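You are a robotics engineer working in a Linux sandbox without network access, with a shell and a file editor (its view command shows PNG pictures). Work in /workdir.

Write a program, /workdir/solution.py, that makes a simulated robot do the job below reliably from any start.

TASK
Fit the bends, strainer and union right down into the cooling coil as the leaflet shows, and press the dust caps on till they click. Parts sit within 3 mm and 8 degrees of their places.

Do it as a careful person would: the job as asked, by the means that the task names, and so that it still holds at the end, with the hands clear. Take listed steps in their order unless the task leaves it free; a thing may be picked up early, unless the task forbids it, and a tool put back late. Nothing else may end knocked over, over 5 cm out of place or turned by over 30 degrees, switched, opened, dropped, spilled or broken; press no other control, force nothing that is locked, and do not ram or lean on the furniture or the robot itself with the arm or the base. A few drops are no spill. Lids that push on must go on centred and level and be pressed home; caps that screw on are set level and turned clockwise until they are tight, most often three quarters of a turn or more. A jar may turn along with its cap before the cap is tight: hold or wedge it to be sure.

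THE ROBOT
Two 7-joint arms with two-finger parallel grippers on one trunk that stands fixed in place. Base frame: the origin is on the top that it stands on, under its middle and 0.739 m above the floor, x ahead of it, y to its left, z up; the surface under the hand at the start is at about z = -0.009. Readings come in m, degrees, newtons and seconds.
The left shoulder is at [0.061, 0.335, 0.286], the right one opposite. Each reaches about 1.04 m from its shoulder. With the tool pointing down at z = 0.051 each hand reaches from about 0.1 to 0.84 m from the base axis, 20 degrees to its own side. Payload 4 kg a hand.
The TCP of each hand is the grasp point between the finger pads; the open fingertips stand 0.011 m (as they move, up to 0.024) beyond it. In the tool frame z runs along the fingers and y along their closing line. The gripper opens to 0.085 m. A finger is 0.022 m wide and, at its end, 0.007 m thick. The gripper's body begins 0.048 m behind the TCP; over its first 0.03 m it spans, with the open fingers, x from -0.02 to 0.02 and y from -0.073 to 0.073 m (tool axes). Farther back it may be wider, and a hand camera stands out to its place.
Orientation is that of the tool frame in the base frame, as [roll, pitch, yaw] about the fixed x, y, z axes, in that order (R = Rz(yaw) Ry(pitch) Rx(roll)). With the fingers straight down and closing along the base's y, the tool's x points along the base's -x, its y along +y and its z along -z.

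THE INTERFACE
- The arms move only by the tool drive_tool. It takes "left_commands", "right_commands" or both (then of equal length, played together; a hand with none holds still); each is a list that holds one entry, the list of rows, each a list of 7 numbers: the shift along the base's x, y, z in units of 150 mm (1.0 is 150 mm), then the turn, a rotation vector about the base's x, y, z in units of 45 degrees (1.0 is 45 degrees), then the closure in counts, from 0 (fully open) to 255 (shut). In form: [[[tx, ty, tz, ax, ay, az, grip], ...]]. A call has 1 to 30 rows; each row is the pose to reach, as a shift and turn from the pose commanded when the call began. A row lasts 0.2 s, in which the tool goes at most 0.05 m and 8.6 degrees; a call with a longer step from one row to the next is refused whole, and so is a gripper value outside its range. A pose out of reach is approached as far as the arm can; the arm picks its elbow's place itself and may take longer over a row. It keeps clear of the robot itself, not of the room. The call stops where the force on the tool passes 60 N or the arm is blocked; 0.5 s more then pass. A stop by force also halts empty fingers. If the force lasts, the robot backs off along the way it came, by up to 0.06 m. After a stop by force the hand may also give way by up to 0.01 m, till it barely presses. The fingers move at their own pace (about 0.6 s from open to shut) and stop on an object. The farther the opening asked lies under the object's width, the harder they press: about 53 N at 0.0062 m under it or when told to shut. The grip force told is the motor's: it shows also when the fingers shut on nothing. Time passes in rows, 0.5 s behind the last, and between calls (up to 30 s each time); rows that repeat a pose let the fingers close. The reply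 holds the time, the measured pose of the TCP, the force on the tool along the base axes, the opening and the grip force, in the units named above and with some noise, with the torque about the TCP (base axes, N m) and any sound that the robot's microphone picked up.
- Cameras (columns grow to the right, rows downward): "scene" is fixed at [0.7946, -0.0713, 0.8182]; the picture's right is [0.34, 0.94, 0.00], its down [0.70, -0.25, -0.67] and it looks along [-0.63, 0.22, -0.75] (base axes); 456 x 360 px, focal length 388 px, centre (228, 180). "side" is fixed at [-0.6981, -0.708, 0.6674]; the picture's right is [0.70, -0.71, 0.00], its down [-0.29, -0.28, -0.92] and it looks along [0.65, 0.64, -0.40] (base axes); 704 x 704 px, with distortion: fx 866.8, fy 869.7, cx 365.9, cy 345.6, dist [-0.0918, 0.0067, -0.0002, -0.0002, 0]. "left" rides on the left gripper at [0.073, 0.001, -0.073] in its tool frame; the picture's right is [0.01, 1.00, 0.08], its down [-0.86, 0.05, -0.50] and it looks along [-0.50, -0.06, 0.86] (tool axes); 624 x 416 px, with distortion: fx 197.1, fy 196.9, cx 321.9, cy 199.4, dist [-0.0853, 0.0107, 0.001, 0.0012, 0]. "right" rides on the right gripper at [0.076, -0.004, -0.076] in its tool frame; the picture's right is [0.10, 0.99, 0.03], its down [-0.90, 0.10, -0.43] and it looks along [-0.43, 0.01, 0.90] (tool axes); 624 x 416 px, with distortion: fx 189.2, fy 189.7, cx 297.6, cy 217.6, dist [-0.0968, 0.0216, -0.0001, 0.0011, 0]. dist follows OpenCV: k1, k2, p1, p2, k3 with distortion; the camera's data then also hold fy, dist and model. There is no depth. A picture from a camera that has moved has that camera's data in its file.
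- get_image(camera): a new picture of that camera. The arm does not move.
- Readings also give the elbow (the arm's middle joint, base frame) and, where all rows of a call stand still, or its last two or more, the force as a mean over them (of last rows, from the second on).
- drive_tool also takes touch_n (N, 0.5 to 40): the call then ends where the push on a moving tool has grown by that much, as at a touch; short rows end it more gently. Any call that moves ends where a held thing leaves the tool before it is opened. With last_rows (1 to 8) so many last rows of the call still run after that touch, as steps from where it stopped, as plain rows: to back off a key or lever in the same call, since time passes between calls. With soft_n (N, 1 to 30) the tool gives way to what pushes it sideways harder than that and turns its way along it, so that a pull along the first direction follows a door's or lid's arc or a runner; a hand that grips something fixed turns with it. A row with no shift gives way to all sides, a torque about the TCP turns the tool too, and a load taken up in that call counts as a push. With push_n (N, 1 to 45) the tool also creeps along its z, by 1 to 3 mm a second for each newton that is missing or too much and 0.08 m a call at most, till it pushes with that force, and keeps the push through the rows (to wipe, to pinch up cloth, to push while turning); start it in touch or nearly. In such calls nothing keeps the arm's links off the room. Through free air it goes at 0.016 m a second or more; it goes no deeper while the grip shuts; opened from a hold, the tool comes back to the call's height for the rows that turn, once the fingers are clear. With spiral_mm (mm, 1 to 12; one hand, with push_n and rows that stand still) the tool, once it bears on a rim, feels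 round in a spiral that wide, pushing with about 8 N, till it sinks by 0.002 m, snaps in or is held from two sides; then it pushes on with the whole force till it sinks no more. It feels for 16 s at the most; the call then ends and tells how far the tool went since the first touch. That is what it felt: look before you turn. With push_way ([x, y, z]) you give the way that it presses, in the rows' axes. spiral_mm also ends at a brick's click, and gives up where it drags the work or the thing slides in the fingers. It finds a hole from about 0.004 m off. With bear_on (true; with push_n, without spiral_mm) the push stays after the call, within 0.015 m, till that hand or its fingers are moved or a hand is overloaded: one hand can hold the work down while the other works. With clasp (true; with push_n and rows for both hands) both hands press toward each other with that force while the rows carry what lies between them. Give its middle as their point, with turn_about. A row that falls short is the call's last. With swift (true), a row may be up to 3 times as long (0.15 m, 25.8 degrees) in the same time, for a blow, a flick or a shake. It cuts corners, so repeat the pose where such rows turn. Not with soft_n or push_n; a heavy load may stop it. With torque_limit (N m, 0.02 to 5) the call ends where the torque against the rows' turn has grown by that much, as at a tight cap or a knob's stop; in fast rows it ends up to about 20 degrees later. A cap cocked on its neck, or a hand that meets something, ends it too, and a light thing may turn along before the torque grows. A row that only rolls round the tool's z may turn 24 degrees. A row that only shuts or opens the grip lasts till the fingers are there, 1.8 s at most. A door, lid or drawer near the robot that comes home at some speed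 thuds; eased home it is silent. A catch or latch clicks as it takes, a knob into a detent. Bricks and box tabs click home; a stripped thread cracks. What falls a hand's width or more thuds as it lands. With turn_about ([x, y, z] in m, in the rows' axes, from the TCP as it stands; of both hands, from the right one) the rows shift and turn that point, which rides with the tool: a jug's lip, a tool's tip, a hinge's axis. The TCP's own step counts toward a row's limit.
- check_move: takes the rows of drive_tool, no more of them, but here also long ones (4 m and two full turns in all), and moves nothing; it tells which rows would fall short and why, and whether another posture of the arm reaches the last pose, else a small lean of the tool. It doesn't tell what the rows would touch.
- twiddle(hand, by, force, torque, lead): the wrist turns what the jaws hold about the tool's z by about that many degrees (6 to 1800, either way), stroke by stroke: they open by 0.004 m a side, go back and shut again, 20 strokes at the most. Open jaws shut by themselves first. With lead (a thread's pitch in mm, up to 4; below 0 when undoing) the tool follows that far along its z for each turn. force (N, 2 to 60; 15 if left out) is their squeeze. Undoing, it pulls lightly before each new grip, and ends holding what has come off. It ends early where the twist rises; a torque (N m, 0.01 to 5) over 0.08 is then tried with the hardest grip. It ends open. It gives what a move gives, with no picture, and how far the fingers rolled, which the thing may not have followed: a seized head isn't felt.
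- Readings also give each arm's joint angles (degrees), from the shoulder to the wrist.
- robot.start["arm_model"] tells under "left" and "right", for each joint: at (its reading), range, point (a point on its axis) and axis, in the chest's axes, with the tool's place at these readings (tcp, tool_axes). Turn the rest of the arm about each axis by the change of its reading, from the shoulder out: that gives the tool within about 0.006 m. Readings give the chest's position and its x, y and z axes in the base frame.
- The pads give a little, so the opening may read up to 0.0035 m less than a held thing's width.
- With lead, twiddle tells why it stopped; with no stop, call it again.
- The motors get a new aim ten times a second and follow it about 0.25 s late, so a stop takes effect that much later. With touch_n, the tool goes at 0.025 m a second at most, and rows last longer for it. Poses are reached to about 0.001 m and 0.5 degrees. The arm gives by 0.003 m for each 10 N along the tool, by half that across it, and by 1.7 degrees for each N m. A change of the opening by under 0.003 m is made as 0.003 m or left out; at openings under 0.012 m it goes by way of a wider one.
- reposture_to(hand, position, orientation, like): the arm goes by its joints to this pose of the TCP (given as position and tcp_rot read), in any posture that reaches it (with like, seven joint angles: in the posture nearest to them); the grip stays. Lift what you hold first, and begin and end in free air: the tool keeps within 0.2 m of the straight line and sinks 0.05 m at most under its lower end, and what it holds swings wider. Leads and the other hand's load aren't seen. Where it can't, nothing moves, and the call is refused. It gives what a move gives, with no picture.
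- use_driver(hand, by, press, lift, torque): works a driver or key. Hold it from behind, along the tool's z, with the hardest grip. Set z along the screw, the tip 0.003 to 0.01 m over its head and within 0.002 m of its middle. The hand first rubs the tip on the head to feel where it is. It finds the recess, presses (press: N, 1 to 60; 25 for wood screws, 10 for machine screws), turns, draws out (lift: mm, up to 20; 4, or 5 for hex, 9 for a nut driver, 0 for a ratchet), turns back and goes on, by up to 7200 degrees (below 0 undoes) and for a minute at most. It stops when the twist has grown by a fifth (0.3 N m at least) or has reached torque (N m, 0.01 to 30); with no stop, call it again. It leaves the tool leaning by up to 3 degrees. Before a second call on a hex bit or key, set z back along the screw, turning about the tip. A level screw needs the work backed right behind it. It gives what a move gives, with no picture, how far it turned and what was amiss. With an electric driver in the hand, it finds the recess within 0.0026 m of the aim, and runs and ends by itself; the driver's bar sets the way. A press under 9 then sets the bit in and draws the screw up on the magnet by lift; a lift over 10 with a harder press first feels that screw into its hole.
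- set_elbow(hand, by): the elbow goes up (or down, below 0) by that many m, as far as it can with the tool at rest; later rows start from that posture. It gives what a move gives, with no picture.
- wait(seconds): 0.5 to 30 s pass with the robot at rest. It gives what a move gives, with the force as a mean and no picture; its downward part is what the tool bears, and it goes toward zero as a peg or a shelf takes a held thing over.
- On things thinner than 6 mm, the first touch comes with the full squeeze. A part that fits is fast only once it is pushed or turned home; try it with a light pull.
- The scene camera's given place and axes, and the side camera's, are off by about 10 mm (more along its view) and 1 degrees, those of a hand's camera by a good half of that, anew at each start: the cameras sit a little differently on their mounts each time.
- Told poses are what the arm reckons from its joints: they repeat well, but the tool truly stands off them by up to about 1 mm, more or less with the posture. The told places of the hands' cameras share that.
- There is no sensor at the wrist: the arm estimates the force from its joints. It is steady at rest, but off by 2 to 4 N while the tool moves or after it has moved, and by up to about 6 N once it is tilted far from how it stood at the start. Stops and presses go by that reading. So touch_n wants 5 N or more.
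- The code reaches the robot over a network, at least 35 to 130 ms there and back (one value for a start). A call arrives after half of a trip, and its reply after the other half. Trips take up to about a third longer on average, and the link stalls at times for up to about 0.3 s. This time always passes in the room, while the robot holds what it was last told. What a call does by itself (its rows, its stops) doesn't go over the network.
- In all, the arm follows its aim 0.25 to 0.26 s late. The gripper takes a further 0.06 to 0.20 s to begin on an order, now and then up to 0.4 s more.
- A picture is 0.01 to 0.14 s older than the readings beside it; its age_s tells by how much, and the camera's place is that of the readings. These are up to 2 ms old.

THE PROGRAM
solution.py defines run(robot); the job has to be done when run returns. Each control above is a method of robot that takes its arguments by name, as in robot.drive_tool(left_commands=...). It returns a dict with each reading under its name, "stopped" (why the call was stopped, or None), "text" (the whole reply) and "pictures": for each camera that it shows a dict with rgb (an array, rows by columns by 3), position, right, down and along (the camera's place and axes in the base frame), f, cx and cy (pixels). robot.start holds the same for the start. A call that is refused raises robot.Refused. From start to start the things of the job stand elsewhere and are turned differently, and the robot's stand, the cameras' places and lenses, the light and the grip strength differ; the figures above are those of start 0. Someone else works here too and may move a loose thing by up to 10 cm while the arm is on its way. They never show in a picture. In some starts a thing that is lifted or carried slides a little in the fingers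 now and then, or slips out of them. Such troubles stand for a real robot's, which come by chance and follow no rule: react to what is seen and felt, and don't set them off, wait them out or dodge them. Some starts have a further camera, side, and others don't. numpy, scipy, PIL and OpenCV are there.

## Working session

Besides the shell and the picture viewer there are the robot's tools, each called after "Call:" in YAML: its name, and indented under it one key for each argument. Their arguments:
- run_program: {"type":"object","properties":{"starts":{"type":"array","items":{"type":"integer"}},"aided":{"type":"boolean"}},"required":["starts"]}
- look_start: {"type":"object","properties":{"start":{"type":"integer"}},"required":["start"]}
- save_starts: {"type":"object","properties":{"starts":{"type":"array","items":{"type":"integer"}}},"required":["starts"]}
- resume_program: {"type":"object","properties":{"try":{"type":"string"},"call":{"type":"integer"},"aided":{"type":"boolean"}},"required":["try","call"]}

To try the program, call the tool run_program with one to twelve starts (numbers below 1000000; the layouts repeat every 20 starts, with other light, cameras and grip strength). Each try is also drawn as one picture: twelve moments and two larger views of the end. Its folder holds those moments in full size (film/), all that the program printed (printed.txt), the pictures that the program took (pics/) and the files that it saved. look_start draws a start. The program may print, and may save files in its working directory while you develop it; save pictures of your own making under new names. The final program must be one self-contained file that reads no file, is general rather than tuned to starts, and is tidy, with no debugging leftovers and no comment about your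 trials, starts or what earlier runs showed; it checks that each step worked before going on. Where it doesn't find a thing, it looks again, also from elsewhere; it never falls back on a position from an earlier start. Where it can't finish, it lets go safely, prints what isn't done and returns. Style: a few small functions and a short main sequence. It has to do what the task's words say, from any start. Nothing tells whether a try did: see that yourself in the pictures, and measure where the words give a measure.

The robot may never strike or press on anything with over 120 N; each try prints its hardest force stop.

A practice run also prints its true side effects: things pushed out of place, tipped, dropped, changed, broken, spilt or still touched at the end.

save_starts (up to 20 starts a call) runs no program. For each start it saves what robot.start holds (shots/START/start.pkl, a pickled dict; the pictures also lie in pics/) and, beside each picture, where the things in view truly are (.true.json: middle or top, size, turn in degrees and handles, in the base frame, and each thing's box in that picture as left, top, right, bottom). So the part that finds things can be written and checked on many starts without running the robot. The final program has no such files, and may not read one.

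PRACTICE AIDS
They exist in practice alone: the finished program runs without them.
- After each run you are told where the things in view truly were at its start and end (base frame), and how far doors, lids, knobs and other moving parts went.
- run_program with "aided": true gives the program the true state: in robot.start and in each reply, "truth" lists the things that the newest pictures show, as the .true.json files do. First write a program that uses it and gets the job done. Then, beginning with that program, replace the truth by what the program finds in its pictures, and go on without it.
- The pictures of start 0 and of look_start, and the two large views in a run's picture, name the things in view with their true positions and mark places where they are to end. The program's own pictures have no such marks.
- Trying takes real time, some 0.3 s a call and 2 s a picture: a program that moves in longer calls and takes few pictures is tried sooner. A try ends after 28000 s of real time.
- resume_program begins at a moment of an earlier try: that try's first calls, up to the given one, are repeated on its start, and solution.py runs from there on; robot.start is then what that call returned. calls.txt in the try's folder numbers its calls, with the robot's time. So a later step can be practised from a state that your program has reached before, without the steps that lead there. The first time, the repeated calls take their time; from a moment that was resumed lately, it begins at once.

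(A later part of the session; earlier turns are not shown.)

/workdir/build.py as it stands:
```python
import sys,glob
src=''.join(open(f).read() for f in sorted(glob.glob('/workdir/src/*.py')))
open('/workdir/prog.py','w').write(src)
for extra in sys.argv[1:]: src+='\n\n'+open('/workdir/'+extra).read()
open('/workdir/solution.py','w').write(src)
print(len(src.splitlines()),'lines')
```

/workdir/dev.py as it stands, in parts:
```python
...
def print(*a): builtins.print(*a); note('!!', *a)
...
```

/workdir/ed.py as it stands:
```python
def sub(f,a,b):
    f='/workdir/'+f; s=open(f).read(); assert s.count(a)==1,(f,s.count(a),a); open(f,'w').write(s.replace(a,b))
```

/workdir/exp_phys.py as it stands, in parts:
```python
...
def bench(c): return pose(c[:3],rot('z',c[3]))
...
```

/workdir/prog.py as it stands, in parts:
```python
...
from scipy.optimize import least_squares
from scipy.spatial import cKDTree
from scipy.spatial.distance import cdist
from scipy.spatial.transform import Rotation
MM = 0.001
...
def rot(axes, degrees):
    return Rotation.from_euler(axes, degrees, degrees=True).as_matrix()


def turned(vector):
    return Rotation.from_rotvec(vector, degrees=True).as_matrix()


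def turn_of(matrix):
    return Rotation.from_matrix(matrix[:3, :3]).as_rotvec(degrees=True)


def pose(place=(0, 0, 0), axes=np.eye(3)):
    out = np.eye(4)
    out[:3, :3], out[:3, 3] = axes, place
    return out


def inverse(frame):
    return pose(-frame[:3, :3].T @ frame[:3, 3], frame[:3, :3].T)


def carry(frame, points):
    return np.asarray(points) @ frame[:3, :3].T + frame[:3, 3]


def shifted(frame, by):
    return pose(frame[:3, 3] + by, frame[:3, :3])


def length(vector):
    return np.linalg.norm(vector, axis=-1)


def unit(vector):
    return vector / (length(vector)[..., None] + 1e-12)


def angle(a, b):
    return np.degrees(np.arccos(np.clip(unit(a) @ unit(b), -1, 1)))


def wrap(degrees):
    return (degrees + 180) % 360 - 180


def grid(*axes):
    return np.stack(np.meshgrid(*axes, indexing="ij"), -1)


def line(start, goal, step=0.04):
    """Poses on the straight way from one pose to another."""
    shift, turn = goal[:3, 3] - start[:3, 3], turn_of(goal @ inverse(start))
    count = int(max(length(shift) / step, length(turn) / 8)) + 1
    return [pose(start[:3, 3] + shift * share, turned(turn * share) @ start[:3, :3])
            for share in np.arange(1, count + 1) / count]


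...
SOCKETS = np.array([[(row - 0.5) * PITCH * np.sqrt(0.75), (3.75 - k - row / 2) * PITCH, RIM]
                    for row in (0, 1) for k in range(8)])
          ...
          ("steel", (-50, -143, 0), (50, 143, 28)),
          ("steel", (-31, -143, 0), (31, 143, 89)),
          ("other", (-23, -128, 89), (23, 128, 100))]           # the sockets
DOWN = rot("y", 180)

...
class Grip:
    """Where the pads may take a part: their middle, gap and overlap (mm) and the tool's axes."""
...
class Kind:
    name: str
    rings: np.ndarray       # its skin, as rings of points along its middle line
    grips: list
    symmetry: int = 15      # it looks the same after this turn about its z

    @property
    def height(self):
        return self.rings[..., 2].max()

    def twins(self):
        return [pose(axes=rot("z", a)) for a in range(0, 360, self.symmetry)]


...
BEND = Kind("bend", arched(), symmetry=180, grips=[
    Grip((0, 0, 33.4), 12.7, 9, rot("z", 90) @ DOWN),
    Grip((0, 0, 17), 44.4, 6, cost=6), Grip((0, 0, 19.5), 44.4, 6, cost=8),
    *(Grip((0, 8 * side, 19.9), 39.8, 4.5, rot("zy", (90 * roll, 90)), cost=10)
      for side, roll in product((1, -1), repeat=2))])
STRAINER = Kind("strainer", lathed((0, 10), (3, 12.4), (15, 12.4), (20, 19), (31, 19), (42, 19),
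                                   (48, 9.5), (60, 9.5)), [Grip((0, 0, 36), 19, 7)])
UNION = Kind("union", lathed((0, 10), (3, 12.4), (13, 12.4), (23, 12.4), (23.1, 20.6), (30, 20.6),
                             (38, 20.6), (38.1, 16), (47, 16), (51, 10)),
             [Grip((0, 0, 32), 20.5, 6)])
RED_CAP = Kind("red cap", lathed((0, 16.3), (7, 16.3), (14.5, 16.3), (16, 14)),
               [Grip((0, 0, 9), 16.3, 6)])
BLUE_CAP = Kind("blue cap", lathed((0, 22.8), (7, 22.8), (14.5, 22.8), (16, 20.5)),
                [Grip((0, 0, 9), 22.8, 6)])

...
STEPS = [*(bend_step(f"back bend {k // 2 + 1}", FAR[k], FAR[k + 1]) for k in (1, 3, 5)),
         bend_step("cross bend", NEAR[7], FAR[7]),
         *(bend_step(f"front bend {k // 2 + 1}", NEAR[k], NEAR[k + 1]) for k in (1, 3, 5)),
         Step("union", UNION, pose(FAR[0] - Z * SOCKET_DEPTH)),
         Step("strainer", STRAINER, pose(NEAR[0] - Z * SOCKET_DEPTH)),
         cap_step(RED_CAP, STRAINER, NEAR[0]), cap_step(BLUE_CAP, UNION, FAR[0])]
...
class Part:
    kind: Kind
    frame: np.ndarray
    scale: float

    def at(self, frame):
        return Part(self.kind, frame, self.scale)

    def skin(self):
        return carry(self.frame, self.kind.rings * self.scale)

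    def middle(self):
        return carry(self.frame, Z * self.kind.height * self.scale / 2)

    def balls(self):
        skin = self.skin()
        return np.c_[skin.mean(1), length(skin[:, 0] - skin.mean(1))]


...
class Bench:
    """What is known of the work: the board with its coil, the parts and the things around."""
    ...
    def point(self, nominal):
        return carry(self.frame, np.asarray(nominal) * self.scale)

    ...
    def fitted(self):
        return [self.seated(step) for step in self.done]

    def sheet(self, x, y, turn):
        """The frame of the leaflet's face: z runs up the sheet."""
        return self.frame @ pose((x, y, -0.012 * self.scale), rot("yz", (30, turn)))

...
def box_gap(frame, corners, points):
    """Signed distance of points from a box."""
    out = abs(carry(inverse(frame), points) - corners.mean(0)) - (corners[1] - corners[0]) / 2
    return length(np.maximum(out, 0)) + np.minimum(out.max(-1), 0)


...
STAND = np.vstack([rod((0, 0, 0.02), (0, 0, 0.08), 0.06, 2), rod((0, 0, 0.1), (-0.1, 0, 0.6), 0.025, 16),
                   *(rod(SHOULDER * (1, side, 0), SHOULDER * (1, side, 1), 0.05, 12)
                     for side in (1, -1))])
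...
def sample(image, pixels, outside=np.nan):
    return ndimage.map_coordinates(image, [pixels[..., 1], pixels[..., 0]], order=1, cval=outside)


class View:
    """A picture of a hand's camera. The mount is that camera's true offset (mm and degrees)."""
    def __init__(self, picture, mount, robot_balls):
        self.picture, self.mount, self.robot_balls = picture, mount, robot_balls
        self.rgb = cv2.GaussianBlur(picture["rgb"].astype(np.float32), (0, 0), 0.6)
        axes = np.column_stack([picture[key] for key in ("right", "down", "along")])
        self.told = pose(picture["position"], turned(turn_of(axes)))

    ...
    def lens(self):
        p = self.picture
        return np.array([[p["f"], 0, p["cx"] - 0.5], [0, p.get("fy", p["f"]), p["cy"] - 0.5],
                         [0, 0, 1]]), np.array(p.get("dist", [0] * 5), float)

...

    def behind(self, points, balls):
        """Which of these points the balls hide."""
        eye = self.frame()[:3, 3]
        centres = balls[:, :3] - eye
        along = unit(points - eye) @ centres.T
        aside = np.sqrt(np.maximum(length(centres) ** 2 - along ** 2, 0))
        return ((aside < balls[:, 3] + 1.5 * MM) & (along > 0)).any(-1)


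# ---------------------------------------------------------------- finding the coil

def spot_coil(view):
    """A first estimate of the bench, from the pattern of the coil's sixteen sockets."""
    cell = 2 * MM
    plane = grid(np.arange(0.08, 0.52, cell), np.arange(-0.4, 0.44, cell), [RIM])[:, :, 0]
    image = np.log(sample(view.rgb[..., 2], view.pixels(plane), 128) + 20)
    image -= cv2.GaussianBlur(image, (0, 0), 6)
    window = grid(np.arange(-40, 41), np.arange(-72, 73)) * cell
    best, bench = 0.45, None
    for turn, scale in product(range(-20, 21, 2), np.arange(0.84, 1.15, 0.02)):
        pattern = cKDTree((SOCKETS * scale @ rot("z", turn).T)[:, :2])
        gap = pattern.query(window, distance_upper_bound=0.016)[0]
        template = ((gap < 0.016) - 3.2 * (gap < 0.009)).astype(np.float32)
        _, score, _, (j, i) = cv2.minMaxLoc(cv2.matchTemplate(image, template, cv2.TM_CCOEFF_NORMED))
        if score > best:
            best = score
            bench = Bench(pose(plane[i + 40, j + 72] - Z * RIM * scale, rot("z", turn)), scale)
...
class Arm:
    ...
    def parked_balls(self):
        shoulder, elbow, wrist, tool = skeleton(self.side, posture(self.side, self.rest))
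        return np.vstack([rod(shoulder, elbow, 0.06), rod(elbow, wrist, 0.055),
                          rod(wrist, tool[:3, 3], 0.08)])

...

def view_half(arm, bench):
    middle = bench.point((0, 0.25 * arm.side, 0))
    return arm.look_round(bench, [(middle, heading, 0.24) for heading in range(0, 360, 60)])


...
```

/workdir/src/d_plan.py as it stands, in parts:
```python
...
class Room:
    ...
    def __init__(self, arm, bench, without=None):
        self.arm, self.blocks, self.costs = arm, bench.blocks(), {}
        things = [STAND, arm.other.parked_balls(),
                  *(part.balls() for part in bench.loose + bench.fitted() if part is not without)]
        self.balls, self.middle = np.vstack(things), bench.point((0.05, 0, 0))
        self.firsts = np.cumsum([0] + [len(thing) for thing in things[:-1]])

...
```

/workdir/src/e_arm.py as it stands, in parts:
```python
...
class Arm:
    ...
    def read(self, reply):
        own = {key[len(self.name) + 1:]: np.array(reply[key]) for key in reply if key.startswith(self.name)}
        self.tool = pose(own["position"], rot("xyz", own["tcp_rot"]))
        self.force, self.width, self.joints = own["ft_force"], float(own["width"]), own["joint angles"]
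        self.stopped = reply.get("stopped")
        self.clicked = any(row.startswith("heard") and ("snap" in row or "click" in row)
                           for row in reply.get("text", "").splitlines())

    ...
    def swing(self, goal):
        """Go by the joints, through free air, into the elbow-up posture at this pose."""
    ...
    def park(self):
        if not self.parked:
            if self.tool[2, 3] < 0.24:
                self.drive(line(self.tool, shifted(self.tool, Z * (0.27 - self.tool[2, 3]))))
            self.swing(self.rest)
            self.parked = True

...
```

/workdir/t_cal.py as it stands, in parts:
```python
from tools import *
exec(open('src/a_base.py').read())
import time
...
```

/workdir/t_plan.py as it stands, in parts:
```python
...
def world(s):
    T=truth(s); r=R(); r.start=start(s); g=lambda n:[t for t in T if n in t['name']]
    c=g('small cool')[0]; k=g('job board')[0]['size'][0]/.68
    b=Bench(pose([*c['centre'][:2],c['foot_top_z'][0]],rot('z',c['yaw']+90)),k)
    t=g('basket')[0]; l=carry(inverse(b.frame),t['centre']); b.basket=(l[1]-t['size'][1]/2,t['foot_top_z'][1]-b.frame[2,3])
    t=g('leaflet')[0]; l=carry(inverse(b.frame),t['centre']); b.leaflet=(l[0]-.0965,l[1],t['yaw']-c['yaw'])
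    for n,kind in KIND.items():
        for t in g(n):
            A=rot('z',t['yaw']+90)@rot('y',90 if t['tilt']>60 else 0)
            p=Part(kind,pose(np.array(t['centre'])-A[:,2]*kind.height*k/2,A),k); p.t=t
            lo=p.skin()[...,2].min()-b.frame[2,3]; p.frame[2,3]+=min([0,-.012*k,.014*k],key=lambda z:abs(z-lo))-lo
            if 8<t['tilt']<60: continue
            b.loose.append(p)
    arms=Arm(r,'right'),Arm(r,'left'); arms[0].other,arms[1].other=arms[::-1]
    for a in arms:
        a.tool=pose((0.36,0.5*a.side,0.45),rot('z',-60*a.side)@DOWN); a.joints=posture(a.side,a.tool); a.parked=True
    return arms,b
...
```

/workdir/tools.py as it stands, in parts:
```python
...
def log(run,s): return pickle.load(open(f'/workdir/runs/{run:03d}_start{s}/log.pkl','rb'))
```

View /workdir/v/a.png

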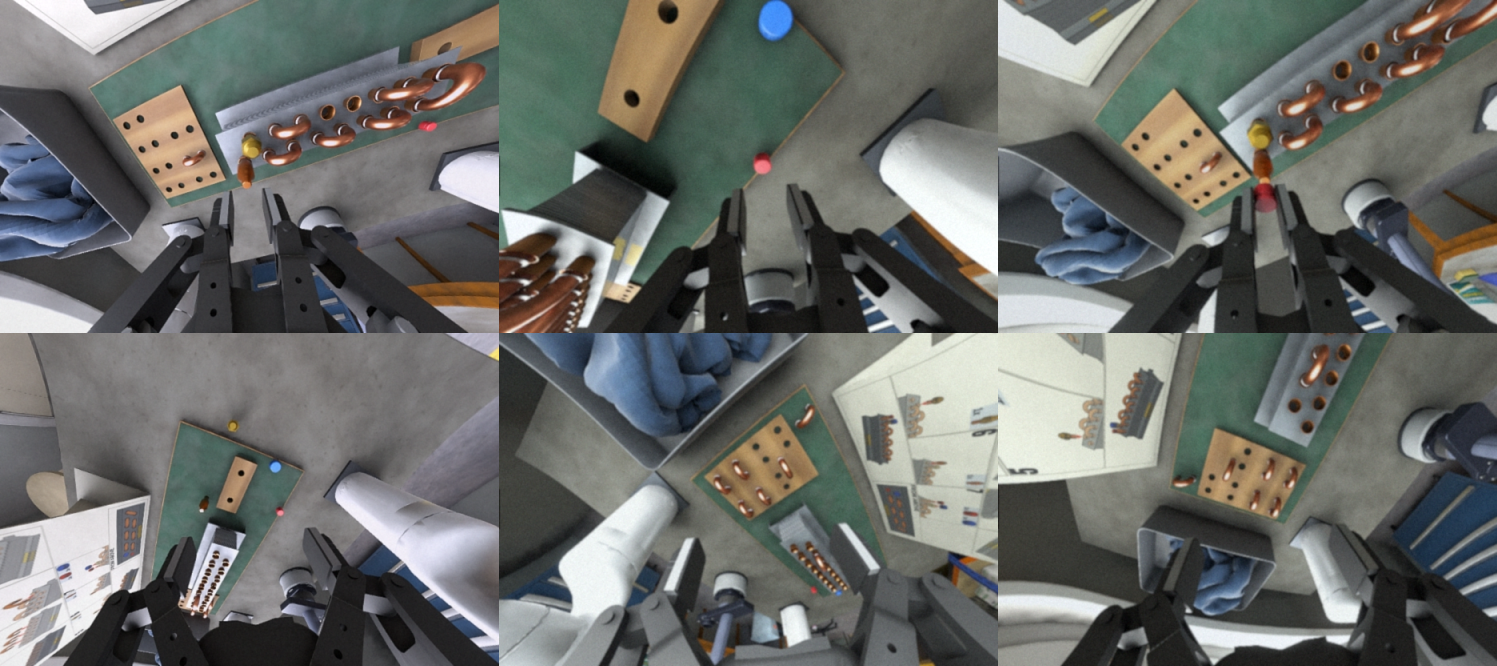

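```bash
cd /workdir
cat > exp_track.py <<'EOF'
def run(robot):
    np.set_printoptions(precision=1, suppress=True, linewidth=220)
    F=open('out.txt','w')
    arms = right, left = Arm(robot, "right"), Arm(robot, "left")
    right.other, left.other = left, right
    right.park(); a=left
    aim=pose((.28,.12,.25),rot('z',100)@DOWN); a.swing(aim)
    def go(d,hold=1,step=.04,**kw):
        nonlocal aim
        path=line(aim,shifted(aim,np.array(d)*MM),step); path+=path[-1:]*hold
        o=robot.drive_tool(left_commands=[[[*((p[:3,3]-aim[:3,3])/.15).tolist(),0,0,0,0] for p in path]],**kw); a.read(o); aim=path[-1]
        return ','.join('%.1f'%x for x in (a.tool[:3,3]-aim[:3,3])/MM)
    print('swing',(a.tool[:3,3]-aim[:3,3])/MM,file=F)
    print('hold',[go([0,0,0]) for _ in range(5)],file=F)
    for hold in (0,1,4):
        print('big hold',hold,[go(d,hold) for d in ([30,0,0],[0,0,0],[0,30,0],[0,0,0],[0,0,-30],[0,0,0],[-30,-30,30],[0,0,0])],file=F)
    print('x.3',[go([.3,0,0]) for _ in range(8)],file=F)
    print('y-.3',[go([0,-.3,0]) for _ in range(8)],file=F)
    print('z-2',[go([0,0,-2]) for _ in range(8)],file=F)
    print('z14',[go([0,0,d],step=.002,**k) for _ in range(3) for d,k in ((-14,dict(touch_n=8)),(14,{}))],file=F)
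    o=robot.drive_tool(left_commands=[[[0,0,.3*k,0,0,0,0] for k in range(1,16)]]); print([l for l in o['text'].split('\n') if not l.startswith(('left_','right_'))],o['stopped'],file=F)
EOF
python3 build.py exp_track.py
```

```text
913 lines
```

Call:
run_program:
  starts: [5]
  aided: true

```text
start 5: the program ran to its end; ended at 91 s after 62 calls; force stops 0; side effects: none; picture: runs/010_start5/film.png
truly, at the start (base frame, m): copper return bend middle [0.218, 0.282, 0.024], turned 93.0 degrees; copper return bend middle [0.222, 0.211, 0.024], turned -85.0 degrees; copper return bend middle [0.265, 0.284, 0.024], turned 93.0 degrees; copper return bend middle [0.269, 0.213, 0.024], turned -85.0 degrees; copper return bend middle [0.312, 0.287, 0.024], turned 93.0 degrees; copper return bend middle [0.316, 0.216, 0.024], turned 93.0 degrees; copper return bend middle [0.408, 0.299, 0.024], turned 26.0 degrees; copper inlet strainer middle [0.369, -0.168, 0.033], turned -93.0 degrees; brass outlet union middle [0.376, -0.334, 0.018], turned -75.0 degrees; red dust cap middle [0.201, -0.21, 0.012], turned 45.0 degrees; blue dust cap middle [0.267, -0.299, 0.012], turned 160.0 degrees; small cooling coil middle [0.29, 0.011, 0.052], turned -87.0 degrees; coil job board middle [0.318, 0.012, 0.006], turned -87.0 degrees; coil leaflet middle [0.58, 0.099, 0.126], turned -87.0 degrees; blue shirt middle [0.283, 0.493, 0.041], its own corners (two of the hem, then the upper outer ends) [[0.297, 0.399, 0.001], [0.264, 0.502, -0.001], [0.417, 0.42, 0.009], [0.228, 0.42, -0.001]], the middle of its top edge [0.309, 0.605, 0.002], 12% lying open; washing basket middle [0.306, 0.502, 0.038], turned 3.0 degrees
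truly, at the end (base frame, m): copper return bend middle [0.218, 0.282, 0.024], turned 93.0 degrees; copper return bend middle [0.222, 0.211, 0.024], turned -85.0 degrees; copper return bend middle [0.265, 0.284, 0.024], turned 93.0 degrees; copper return bend middle [0.269, 0.213, 0.024], turned -85.0 degrees; copper return bend middle [0.312, 0.287, 0.024], turned 93.0 degrees; copper return bend middle [0.316, 0.216, 0.024], turned 93.0 degrees; copper return bend middle [0.408, 0.299, 0.024], turned 26.0 degrees; copper inlet strainer middle [0.369, -0.168, 0.033], turned -93.0 degrees; brass outlet union middle [0.376, -0.334, 0.018], turned -75.0 degrees; red dust cap middle [0.201, -0.21, 0.012], turned 45.0 degrees; blue dust cap middle [0.267, -0.299, 0.012], turned 160.0 degrees
```

```bash
cd /workdir && cat runs/010_start5/out.txt | tr -d "'"
```

```text
swing [ 0.5 -0.6 -0.3]
hold [0.5,-0.5,0.0, 0.5,-0.6,-0.1, 0.5,-0.5,-0.1, 0.5,-0.6,0.0, 0.5,-0.5,-0.1]
big hold 0 [0.6,0.7,0.3, 0.2,0.7,0.2, -0.2,0.1,-0.3, -0.1,-0.3,-0.3, -0.0,0.6,-0.4, -0.1,0.6,0.0, -0.5,-0.3,0.1, -0.2,-0.2,-0.1]
big hold 1 [0.4,-0.1,0.3, 0.1,-0.2,0.5, 0.1,0.0,0.3, 0.1,-0.2,0.1, -0.1,0.0,-0.2, -0.2,0.0,0.1, -0.3,0.3,0.3, -0.1,0.5,0.1]
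big hold 4 [0.1,0.3,-0.5, 0.1,0.3,-0.6, -0.7,-0.3,-0.1, -0.7,-0.3,-0.1, -0.4,0.3,0.3, -0.4,0.3,0.3, 0.0,0.1,0.3, 0.1,0.1,0.3]
x.3 [-0.3,0.1,0.3, -0.6,0.1,0.3, 0.3,0.3,0.3, -0.1,0.3,0.3, -0.4,0.3,0.3, -0.7,0.3,0.3, 0.1,0.5,0.1, -0.3,0.5,0.1]
y-.3 [-0.1,-0.3,0.3, -0.1,0.1,0.3, -0.1,0.4,0.3, -0.1,0.7,0.3, 0.1,-0.1,0.2, 0.1,0.3,0.2, 0.1,0.5,0.2, 0.3,-0.1,0.1]
z-2 [0.2,-0.1,-0.1, -0.0,-0.2,-0.1, 0.2,-0.1,-0.2, -0.1,-0.2,-0.1, 0.1,-0.2,-0.2, 0.4,-0.3,-0.4, 0.2,-0.4,-0.2, 0.1,-0.4,-0.3]
z14 [-0.2,0.2,-0.1, 0.4,-0.2,0.0, -0.0,0.1,0.1, -0.0,-0.0,0.5, -0.3,-0.1,0.3, 0.2,0.2,0.4]
[time: 90.6, left hand out of reach, approached as far as the arm can: row 7 (row 7: joint 6 at its end (1 is at the shoulder); short by 0.007 m and 0.0 degrees), "left joints allow a turn about the tools z of: [140.0, -210.0]", chest position: [0.0002, 0.0001, 0.2857], chest axes: [[1.0, 0.0, 0.0], [0.0, 1.0, 0.0], [0.0, 0.0, 1.0]], head pan, tilt: [6.3, 62.5]] None
```

```bash
cd /workdir
python3 - <<'EOF'
from ed import sub
sub('src/b_model.py','''          ("steel", (-31, -143, 0), (31, 143, 89)),
          ("other", (-23, -128, 89), (23, 128, 100))]           # the sockets
''','''          ("steel", (-31, -143, 0), (31, 143, 89))]
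LEVELS = np.array([-12, 0, 14]) * MM                            # table, board, rack
METAL, RED, BLUE = range(3)
TINTS = np.array([(1, 0, -1), (1, -1, 0), (-1, 0, 1)], np.float32)      # weights of log R, G, B
''')
sub('src/b_model.py','''    grips: list
''','''    grips: list
    tint: int = METAL
''')
sub('src/b_model.py','[Grip((0, 0, 9), 16.3, 6)])','[Grip((0, 0, 9), 16.3, 6)], RED)')
sub('src/b_model.py','[Grip((0, 0, 9), 22.8, 6)])','[Grip((0, 0, 9), 22.8, 6)], BLUE)')
sub('src/b_model.py','''    def sheet(self''','''    def cups(self):
        return np.c_[self.point(SOCKETS - Z * 7 * MM), np.full(len(SOCKETS), 9 * MM * self.scale)]

    def sheet(self''')
sub('src/d_plan.py','things = [STAND, arm.other.parked_balls(),','things = [STAND, arm.other.parked_balls(), bench.cups(),')
sub('src/c_vision.py','''        axes = np.column''','''        self.tints = np.log(self.rgb + 8) @ TINTS.T
        axes = np.column''')
sub('src/c_vision.py','''        centres = balls[:, :3] - eye
        along = unit(points - eye) @ centres.T
        aside = np.sqrt(np.maximum(length(centres) ** 2 - along ** 2, 0))
        return ((aside < balls[:, 3] + 1.5 * MM) & (along > 0)).any(-1)
''','''        centres = balls[:, :3] - eye
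        grazing = np.sqrt(np.maximum(length(centres) ** 2 - (balls[:, 3] + 1.5 * MM) ** 2, 0))
        return (unit(points - eye) @ centres.T > grazing).any(-1)

    def cast(self, points, blocks):
        """How far off the block is that is seen toward each point, and which one it is."""
        eye, hits = self.frame()[:3, 3], []
        rays = unit(points - eye).astype(np.float32)
        for _, frame, corners in blocks:
            ways = np.moveaxis(rays @ frame[:3, :3].astype(np.float32), -1, 0) + 1e-9
            walls = (corners - carry(inverse(frame), eye)).T.tolist()
            crossings = np.array([(low / way, high / way) for (low, high), way in zip(walls, ways)])
            enter, leave = crossings.min(1).max(0), crossings.max(1).min(0)
            hits.append(np.where((0 < enter) & (enter < leave), enter, np.inf))
        return np.min(hits, 0), np.argmin(hits, 0)

    def sight_points(self):
        """For each pixel a point on its ray."""
        pixels = grid(*(np.arange(n, dtype=float) for n in self.rgb.shape[:2]))[..., ::-1]
        flat = cv2.undistortPointsIter(pixels.reshape(-1, 1, 2), *self.lens(), None, None,
                                       (cv2.TERM_CRITERIA_COUNT, 15, 0)).reshape(pixels.shape)
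        return carry(self.frame(), np.dstack([flat, np.ones(flat.shape[:2])]))
''')
EOF
cat > src/c_vision2.py <<'EOF'

# ---------------------------------------------------------------- finding the parts

VOXEL, SIGHT = 3.5 * MM, 0.5
FREE, FLAT = (10, 10, 10, 20, 20, 20), (10, 10, 0, 0, 0, 20)


def foreground(view, bench):
    """Which pixels have a part's colour rather than the bench's, and how far each one sees."""
    points, blocks = view.sight_points(), bench.blocks()
    depth, hit = view.cast(points, blocks)
    covers = np.vstack([view.robot_balls, bench.cups(), *(part.balls() for part in bench.fitted())])
    depth[np.array([view.behind(row, covers) for row in points])] = 0
    surfaces = np.array([surface for surface, _, _ in blocks])
    near = (depth > 0) & (depth < SIGHT)
    usual = np.tile(np.median(view.tints[::4, ::4], (0, 1)), (len(blocks), 1))
    for surface, sharers in (("table", surfaces), *((s, [s]) for s in ("board", "wood", "steel"))):
        shown = near & (surfaces == surface)[hit]
        if shown.sum() > 300:
            usual[np.isin(surfaces, sharers)] = np.median(view.tints[shown], 0)
    usual = np.maximum(usual, usual[surfaces == "board"])
    excess = (view.tints - cv2.dilate(usual[hit], np.ones((3, 3)))).max(-1)
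    mask = cv2.morphologyEx(np.uint8(excess > 0.22), cv2.MORPH_CLOSE, np.ones((5, 5)))
    return mask, np.minimum(depth, SIGHT)


def coloured_space(views, bench):
    """The points over the bench that have a part's colour in nearly all views that show them."""
    across = np.arange(-0.3, 0.3, VOXEL), np.arange(-0.52, 0.52, VOXEL)
    heights = np.arange(-0.009, 0.135, VOXEL)
    low = grid(*across, heights[heights < 0.07])
    on_coil = grid(across[0][abs(across[0]) < 0.06], across[1][abs(across[1]) < 0.17], heights[heights >= 0.07])
    points = carry(bench.frame, np.vstack([low.reshape(-1, 3), on_coil.reshape(-1, 3)]))
    votes = np.zeros((len(points), 2), np.int8)
    for view in views:
        mask, depth = foreground(view, bench)
        column, row = np.rint(np.clip(view.pixels(points), -1, mask.shape[::-1])).astype(int).T + 1
        shown = length(points - view.frame()[:3, 3]) < np.pad(depth, 1)[row, column] - MM
        coloured = np.pad(mask, 1)[row, column] > 0
        votes += np.c_[shown & coloured, shown & ~coloured]
        points, votes = points[votes[:, 1] < 2], votes[votes[:, 1] < 2]
    points = points[votes[:, 0] >= 3 + 2 * votes[:, 1]]
    for surface, frame, corners in bench.blocks():
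        points = points[box_gap(frame, corners, points) > (4 * MM if surface == "other" else MM)]
    return points


def clumps(points):
    pairs = cKDTree(points).sparse_distance_matrix(cKDTree(points), 1.5 * VOXEL)
    labels = connected_components(pairs)[1]
    return [points[labels == k] for k, size in enumerate(np.bincount(labels)) if 20 < size < 1500]


def outline(view, part, blocks, covers):
    """The points on a part's outline that the view shows, and the outline's normals there."""
    skin = part.skin()
    pixels = view.pixels(skin)
    fine = np.rint((pixels - pixels.min((0, 1))) * 150 / np.ptp(pixels, axis=(0, 1)).max()).astype(np.int32) + 8
    shape = np.zeros((167, 167), np.float32)
    for rings in zip(fine, fine[1:]):
        cv2.fillConvexPoly(shape, cv2.convexHull(np.vstack(rings)), 1)
    column, row = fine.reshape(-1, 2).T
    rim = cv2.erode(shape, np.ones((3, 3)))[row, column] == 0
    rim = np.flatnonzero(rim)[np.unique((row // 6 * 99 + column // 6)[rim], return_index=True)[1]]
    slope = np.dstack(np.gradient(cv2.GaussianBlur(shape, (0, 0), 2.5))[::-1])
    points, normals = skin.reshape(-1, 3)[rim], -unit(slope[row[rim], column[rim]])
    shown = (length(points - view.frame()[:3, 3]) < np.minimum(view.cast(points, blocks)[0] + MM, SIGHT))
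    shown &= ~view.behind(points, np.vstack([view.robot_balls, *covers]))
    return points[shown], normals[shown]


def edges(view, part, blocks, covers, reach):
    """For each outline point: the edge's offset (pixels), its clearness, and how the offset
    changes as the part shifts (per mm) and turns (per degree)."""
    points, normals = outline(view, part, blocks, covers)
    pixels, steps = view.pixels(points), np.arange(-reach - 1, reach + 1.1, 0.25)
    profile = sample(view.tints[..., part.kind.tint], pixels[:, None] + normals[:, None] * steps[:, None])
    fall = (profile[:, :-8] - profile[:, 8:]) * (1 - 0.4 * (steps[4:-4] / reach) ** 2)
    shift = ((view.pixels(points[:, None] + np.eye(3) * MM) - pixels[:, None]) * normals[:, None]).sum(-1)
    turn = np.radians(np.cross(points - part.frame[:3, 3], shift)) / MM
    rows = np.c_[steps[4:-4][fall.argmax(1)], np.clip(fall.max(1) / 0.15 - 0.3, 0, 1), shift, turn]
    return rows[~np.isnan(rows).any(1)]


def fit_part(views, bench, part, slack, reaches=(5, 3, 2, 2), covers=()):
    """Move a part within the slack (mm, degrees) onto its edges; gives it and its match, 0 to 1."""
    blocks, slack, match = bench.blocks(), np.r_[slack, 0.1], 0
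    views = [view for view in views if view.shows(part.middle())]
    for reach in reaches:
        rows = np.vstack([np.zeros((0, 8)), *(edges(view, part, blocks, covers, reach) for view in views)])
        if len(rows) < 8:
            return part, 0
        offsets, weights = rows[:, 0], rows[:, 1]
        terms = np.c_[rows[:, 2:], np.ones(len(rows))] * slack
        for _ in range(5):
            change = np.linalg.solve(terms.T * weights @ terms + 3 * np.eye(7), terms.T * weights @ offsets)
            misses = terms @ change - offsets
            weights = rows[:, 1] / (1 + (misses * 3 / reach) ** 2)
        change *= slack
        part = part.at(pose(part.frame[:3, 3] + change[:3] * MM, turned(change[3:6]) @ part.frame[:3, :3]))
        match = np.mean(rows[:, 1] * np.exp(-misses ** 2 / 2))
    return part, match


def at_rest(part, bench):
    """The nearest pose in which the part stands or lies flat on the table, board or rack."""
    axes = part.frame[:3, :3]
    if part.kind is not BEND:
        axes = axes @ rot("z", np.degrees(np.arctan2(axes[2, 1], axes[2, 0])))
    part = part.at(pose(part.frame[:3, 3], axes))
    up = max((sign * axes[:, k] for sign in (1, -1) for k in (0, 2)), key=lambda axis: axis[2])
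    level = part.at(pose(axes=turned(unit(np.cross(up, Z)) * angle(up, Z)) @ axes))
    level.frame[:3, 3] = part.middle() - level.middle()
    level.frame[2, 3] += min(bench.frame[2, 3] + LEVELS * bench.scale - level.skin()[..., 2].min(), key=abs)
    return part, level


def locate(views, bench, part):
    """Fit a part freely, and set it level where the pictures allow that."""
    part, match = fit_part(views, bench, part, FREE)
    part, level = at_rest(part, bench)
    level, level_match = fit_part(views, bench, level, FLAT, (3, 2))
    level.level = True
    return (level, level_match + 0.02) if level_match > match - 0.07 else (part, match)


def outside(points, balls):
    return (cdist(points, balls[:, :3]) - balls[:, 3]).min(1)


def attitudes(kind, scale, clump):
    """A few poses in which a part of this kind would fill a clump of points."""
    clump, options = clump[::len(clump) // 120 + 1], []
    for turn, tilt, spin in product(range(0, 360, 30), (0, 30, 60, 90, 120), range(0, kind.symmetry, 30)):
        part = Part(kind, pose(axes=rot("ZYZ", (turn, tilt, spin))), scale)
        balls = part.balls()
        shift = clump.mean(0) - np.average(balls[:, :3], 0, balls[:, 3] ** 2)
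        for _ in range(3):
            gaps = cdist(clump - shift, balls[:, :3]) - balls[:, 3]
            shift += 2 * np.mean(unit(clump - shift - balls[gaps.argmin(1), :3]) * gaps.min(1).clip(0)[:, None], 0)
        misfit = gaps.min(1).clip(0).mean() + 0.2 * (gaps.min(0) + balls[:, 3]).mean()
        options.append((misfit - 0.5 * MM * (tilt == 0), part.at(shifted(part.frame, shift))))
    chosen = []
    for _, part in sorted(options, key=lambda option: option[0]):
        if len(chosen) < 3 and all(angle(part.frame[:3, 2], other.frame[:3, 2]) > 50 for other in chosen):
            chosen.append(part)
    return chosen


def find_parts(views, bench):
    """The loose parts that these views show."""
    wanted = [step.kind for step in STEPS if step not in bench.done]
    points, found = coloured_space(views, bench), []
    for _ in range(3):
        options = []
        for clump, kind in product(clumps(points), dict.fromkeys(wanted)):
            for guess in attitudes(kind, bench.scale, clump):
                part, match = locate(views, bench, guess)
                filled = np.mean(outside(clump, part.balls()) < VOXEL)
                options.append((match * (0.5 + 0.5 * filled), part))
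        count = len(found)
        for score, part in sorted(options, key=lambda option: -option[0]):
            own = outside(points, part.balls()) < 1.5 * VOXEL
            apart = all(outside(part.balls()[:, :3], other.balls()).min() > 0 for other in found)
            if score > 0.35 and part.kind in wanted and apart and own.sum() > 20:
                part.score = score; part.rivals = sorted([(round(s, 2), p.kind.name) for s, p in options if length(p.middle() - part.middle()) < .02 and (p.kind is not part.kind or angle(p.frame[:3,2], part.frame[:3,2]) > 30)])[::-1][:2]
                wanted.remove(part.kind)
                found.append(part)
                points = points[~own]
        if not wanted or len(found) == count:
            break
    return found

EOF
python3 - <<'EOF'
from ed import sub
sub('src/a_base.py','from scipy.spatial import cKDTree\n','from scipy.sparse.csgraph import connected_components\nfrom scipy.spatial import cKDTree\n')
sub('src/b_model.py','''    scale: float

    def at(''','''    scale: float
    level: bool = False     # it rests flat on the table, the board or the rack

    def at(''')
sub('src/c_vision.py','''    def behind(''','''    def shows(self, point):
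        pixel = self.pixels(point)
        return (length(point - self.frame()[:3, 3]) < SIGHT
                and (0 < pixel).all() and (pixel < self.rgb.shape[1::-1]).all())

    def behind(''')
EOF
cat > t_lib.py <<'EOF'
from tools import *
import tools,prog,time,sys
from prog import *
KIND={'bend':BEND,'strainer':STRAINER,'union':UNION,'red dust':RED_CAP,'blue dust':BLUE_CAP}
BYNAME={s.kind.name:s.kind for s in STEPS}
def view(v): return View(v['picture'],v['mount'].copy(),v['balls'])
def bench_of(v,T=None):
    b=v['bench']; B=Bench(b['frame'].copy(),b['scale'],b['basket'],b['leaflet'],[Part(BYNAME[n],f,b['scale']) for n,f in b['loose']],[STEPS[i] for i in b['done']])
    if T:
        g=lambda n:[t for t in T if n in t['name']][0]
        t=g('basket'); l=carry(inverse(B.frame),t['centre']); B.basket=(l[1]-t['size'][1]/2,t['foot_top_z'][1]-B.frame[2,3])
        t=g('leaflet'); l=carry(inverse(B.frame),t['centre']); a=t['yaw']+90-turn_of(B.frame)[2]; l-=rot('z',a)@X*.0965; B.leaflet=(l[0],l[1],a)
    return B
def report(P,T,verbose=False):
    T=[(k,t) for n,k in KIND.items() for t in T if n in t['name']]; E=[]
    for k,t in T:
        q=min([p for p in P if p.kind is k],key=lambda p:length(p.middle()-t['centre']),default=None)
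        if q is None or length(q.middle()-t['centre'])>.02: print('   MISSING',k.name,t['centre'],t['tilt']); continue
        e=(q.middle()-t['centre'])/MM; tilt=angle(q.frame[:3,2],Z)
        dy=wrap(2*(np.degrees(np.arctan2(q.frame[1,1],q.frame[0,1]))-t['yaw']))/2 if k is BEND else 0
        sc=getattr(q,'score',1); riv=getattr(q,'rivals',[])
        E.append([*e,dy,sc])
        if verbose or length(e)>2 or abs(dy)>4 or t['tilt']>3 or tilt>3 or sc<.55 or (riv and riv[0][0]>sc-.1 and ('cap' not in k.name or riv[0][1]!=k.name)):
            print('  ',k.name,e.round(1),'yaw %.0f tilt %.0f/%d'%(dy,tilt,t['tilt']),'L' if q.level else 'free','%.2f'%sc,[(float(a),b) for a,b in riv])
    E=np.array(E); print('   n',len(P),'mean',E.mean(0).round(2),'sd',E.std(0).round(2),flush=True)
EOF
cat > t_find.py <<'EOF'
from t_lib import *
for a in sys.argv[1:]:
    r,s=map(int,a.split('/')); D=log(r,s); V=[v for v in D['views'] if v['who'].startswith('view_half')]
    b=bench_of(V[-1],D['truth']); t=time.time(); P=find_parts([view(v) for v in V],b); print(a,'%.0fs'%(time.time()-t)); report(P,D['truth'])
EOF
python3 build.py dev.py && python3 t_find.py 8/2 9/1 9/6
```

```text
1148 lines
8/2 13s
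   bend [ 0.4  2.  -0.2] yaw -0 tilt 0/0 L 0.62 [(0.52, 'bend'), (0.5, 'red cap')]
   MISSING bend [0.246, 0.27, 0.02] 0
   MISSING bend [0.245, 0.201, 0.02] 0
   bend [ -0.2  -4.4 -11.3] yaw 3 tilt 0/0 L 0.46 [(0.72, 'strainer'), (0.69, 'union')]
   bend [ 0.2  1.5 -0.2] yaw 1 tilt 0/0 L 0.71 [(0.75, 'strainer'), (0.73, 'union')]
   bend [ 0.8  1.1 -0.2] yaw 2 tilt 0/0 L 0.62 [(0.58, 'bend'), (0.5, 'union')]
   strainer [-1.2 -0.4  4.5] yaw 0 tilt 1/0 free 0.85 [(0.82, 'union'), (0.79, 'union')]
   MISSING union [0.267, -0.201, 0.025] 0
   red cap [2.  1.3 6.6] yaw 0 tilt 7/0 free 0.89 [(0.79, 'union'), (0.77, 'red cap')]
   blue cap [-0.8  1.7  6.1] yaw 0 tilt 5/0 free 0.89 [(0.85, 'blue cap'), (0.84, 'blue cap')]
   n 11 mean [0.1  0.57 0.65 0.69 0.71] sd [0.92 2.02 5.31 1.17 0.15]
9/1 14s
   bend [-0.2  0.6 -0.4] yaw 2 tilt 90/91 L 0.73 [(0.47, 'bend'), (0.45, 'blue cap')]
   MISSING bend [0.234, 0.191, 0.026] 0
   bend [-0.1  0.6 -0.5] yaw -3 tilt 0/0 L 0.78 [(0.71, 'union'), (0.67, 'strainer')]
   bend [-0.2  0.3 -0.5] yaw -1 tilt 0/0 L 0.77 [(0.69, 'strainer'), (0.68, 'union')]
   bend [ 1.   1.3 -0.4] yaw -1 tilt 90/91 L 0.68 [(0.43, 'blue cap'), (0.41, 'strainer')]
   strainer [-0.4  0.1 -1. ] yaw 0 tilt 0/0 L 0.77 [(0.87, 'red cap'), (0.75, 'union')]
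   union [-1.3  1.2  4.6] yaw 0 tilt 3/0 free 0.89 [(0.76, 'strainer'), (0.49, 'union')]
   red cap [-0.   0.9  4.7] yaw 0 tilt 7/0 free 0.92 [(0.9, 'strainer'), (0.88, 'union')]
   blue cap [-0.2  0.6  4.3] yaw 0 tilt 8/0 free 0.89 [(0.88, 'blue cap'), (0.88, 'blue cap')]
   n 11 mean [-0.16  0.66  0.99 -0.48  0.8 ] sd [0.52 0.46 2.32 1.01 0.07]
9/6 18s
   bend [ 1.3  0.3 -0.7] yaw -0 tilt 90/91 L 0.72 [(0.43, 'union'), (0.43, 'bend')]
   bend [ 0.6  1.3 -0.8] yaw -0 tilt 0/0 L 0.74 [(0.7, 'union'), (0.68, 'strainer')]
   bend [ 0.1  1.  -0.8] yaw -1 tilt 0/0 L 0.81 [(0.73, 'union'), (0.73, 'strainer')]
   bend [ 1.2  1.2 -0.8] yaw 1 tilt 0/0 L 0.77 [(0.72, 'union'), (0.7, 'strainer')]
   MISSING bend [0.302, 0.254, 0.026] 0
   bend [ 0.9  0.9 -0.8] yaw 0 tilt 0/0 L 0.78 [(0.7, 'strainer'), (0.69, 'red cap')]
   MISSING strainer [0.317, -0.149, 0.035] 0
   union [0.1 1.2 4.3] yaw 0 tilt 2/0 free 0.91 [(0.76, 'strainer'), (0.43, 'bend')]
   red cap [2.5 2.2 4.6] yaw 0 tilt 27/90 free 0.88 [(0.83, 'union'), (0.79, 'union')]
   blue cap [1.6 1.9 4.9] yaw 0 tilt 10/0 free 0.90 [(0.9, 'blue cap'), (0.89, 'blue cap')]
   n 11 mean [ 0.96  1.24  1.01 -0.16  0.8 ] sd [0.75 0.53 2.56 0.46 0.08]
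```

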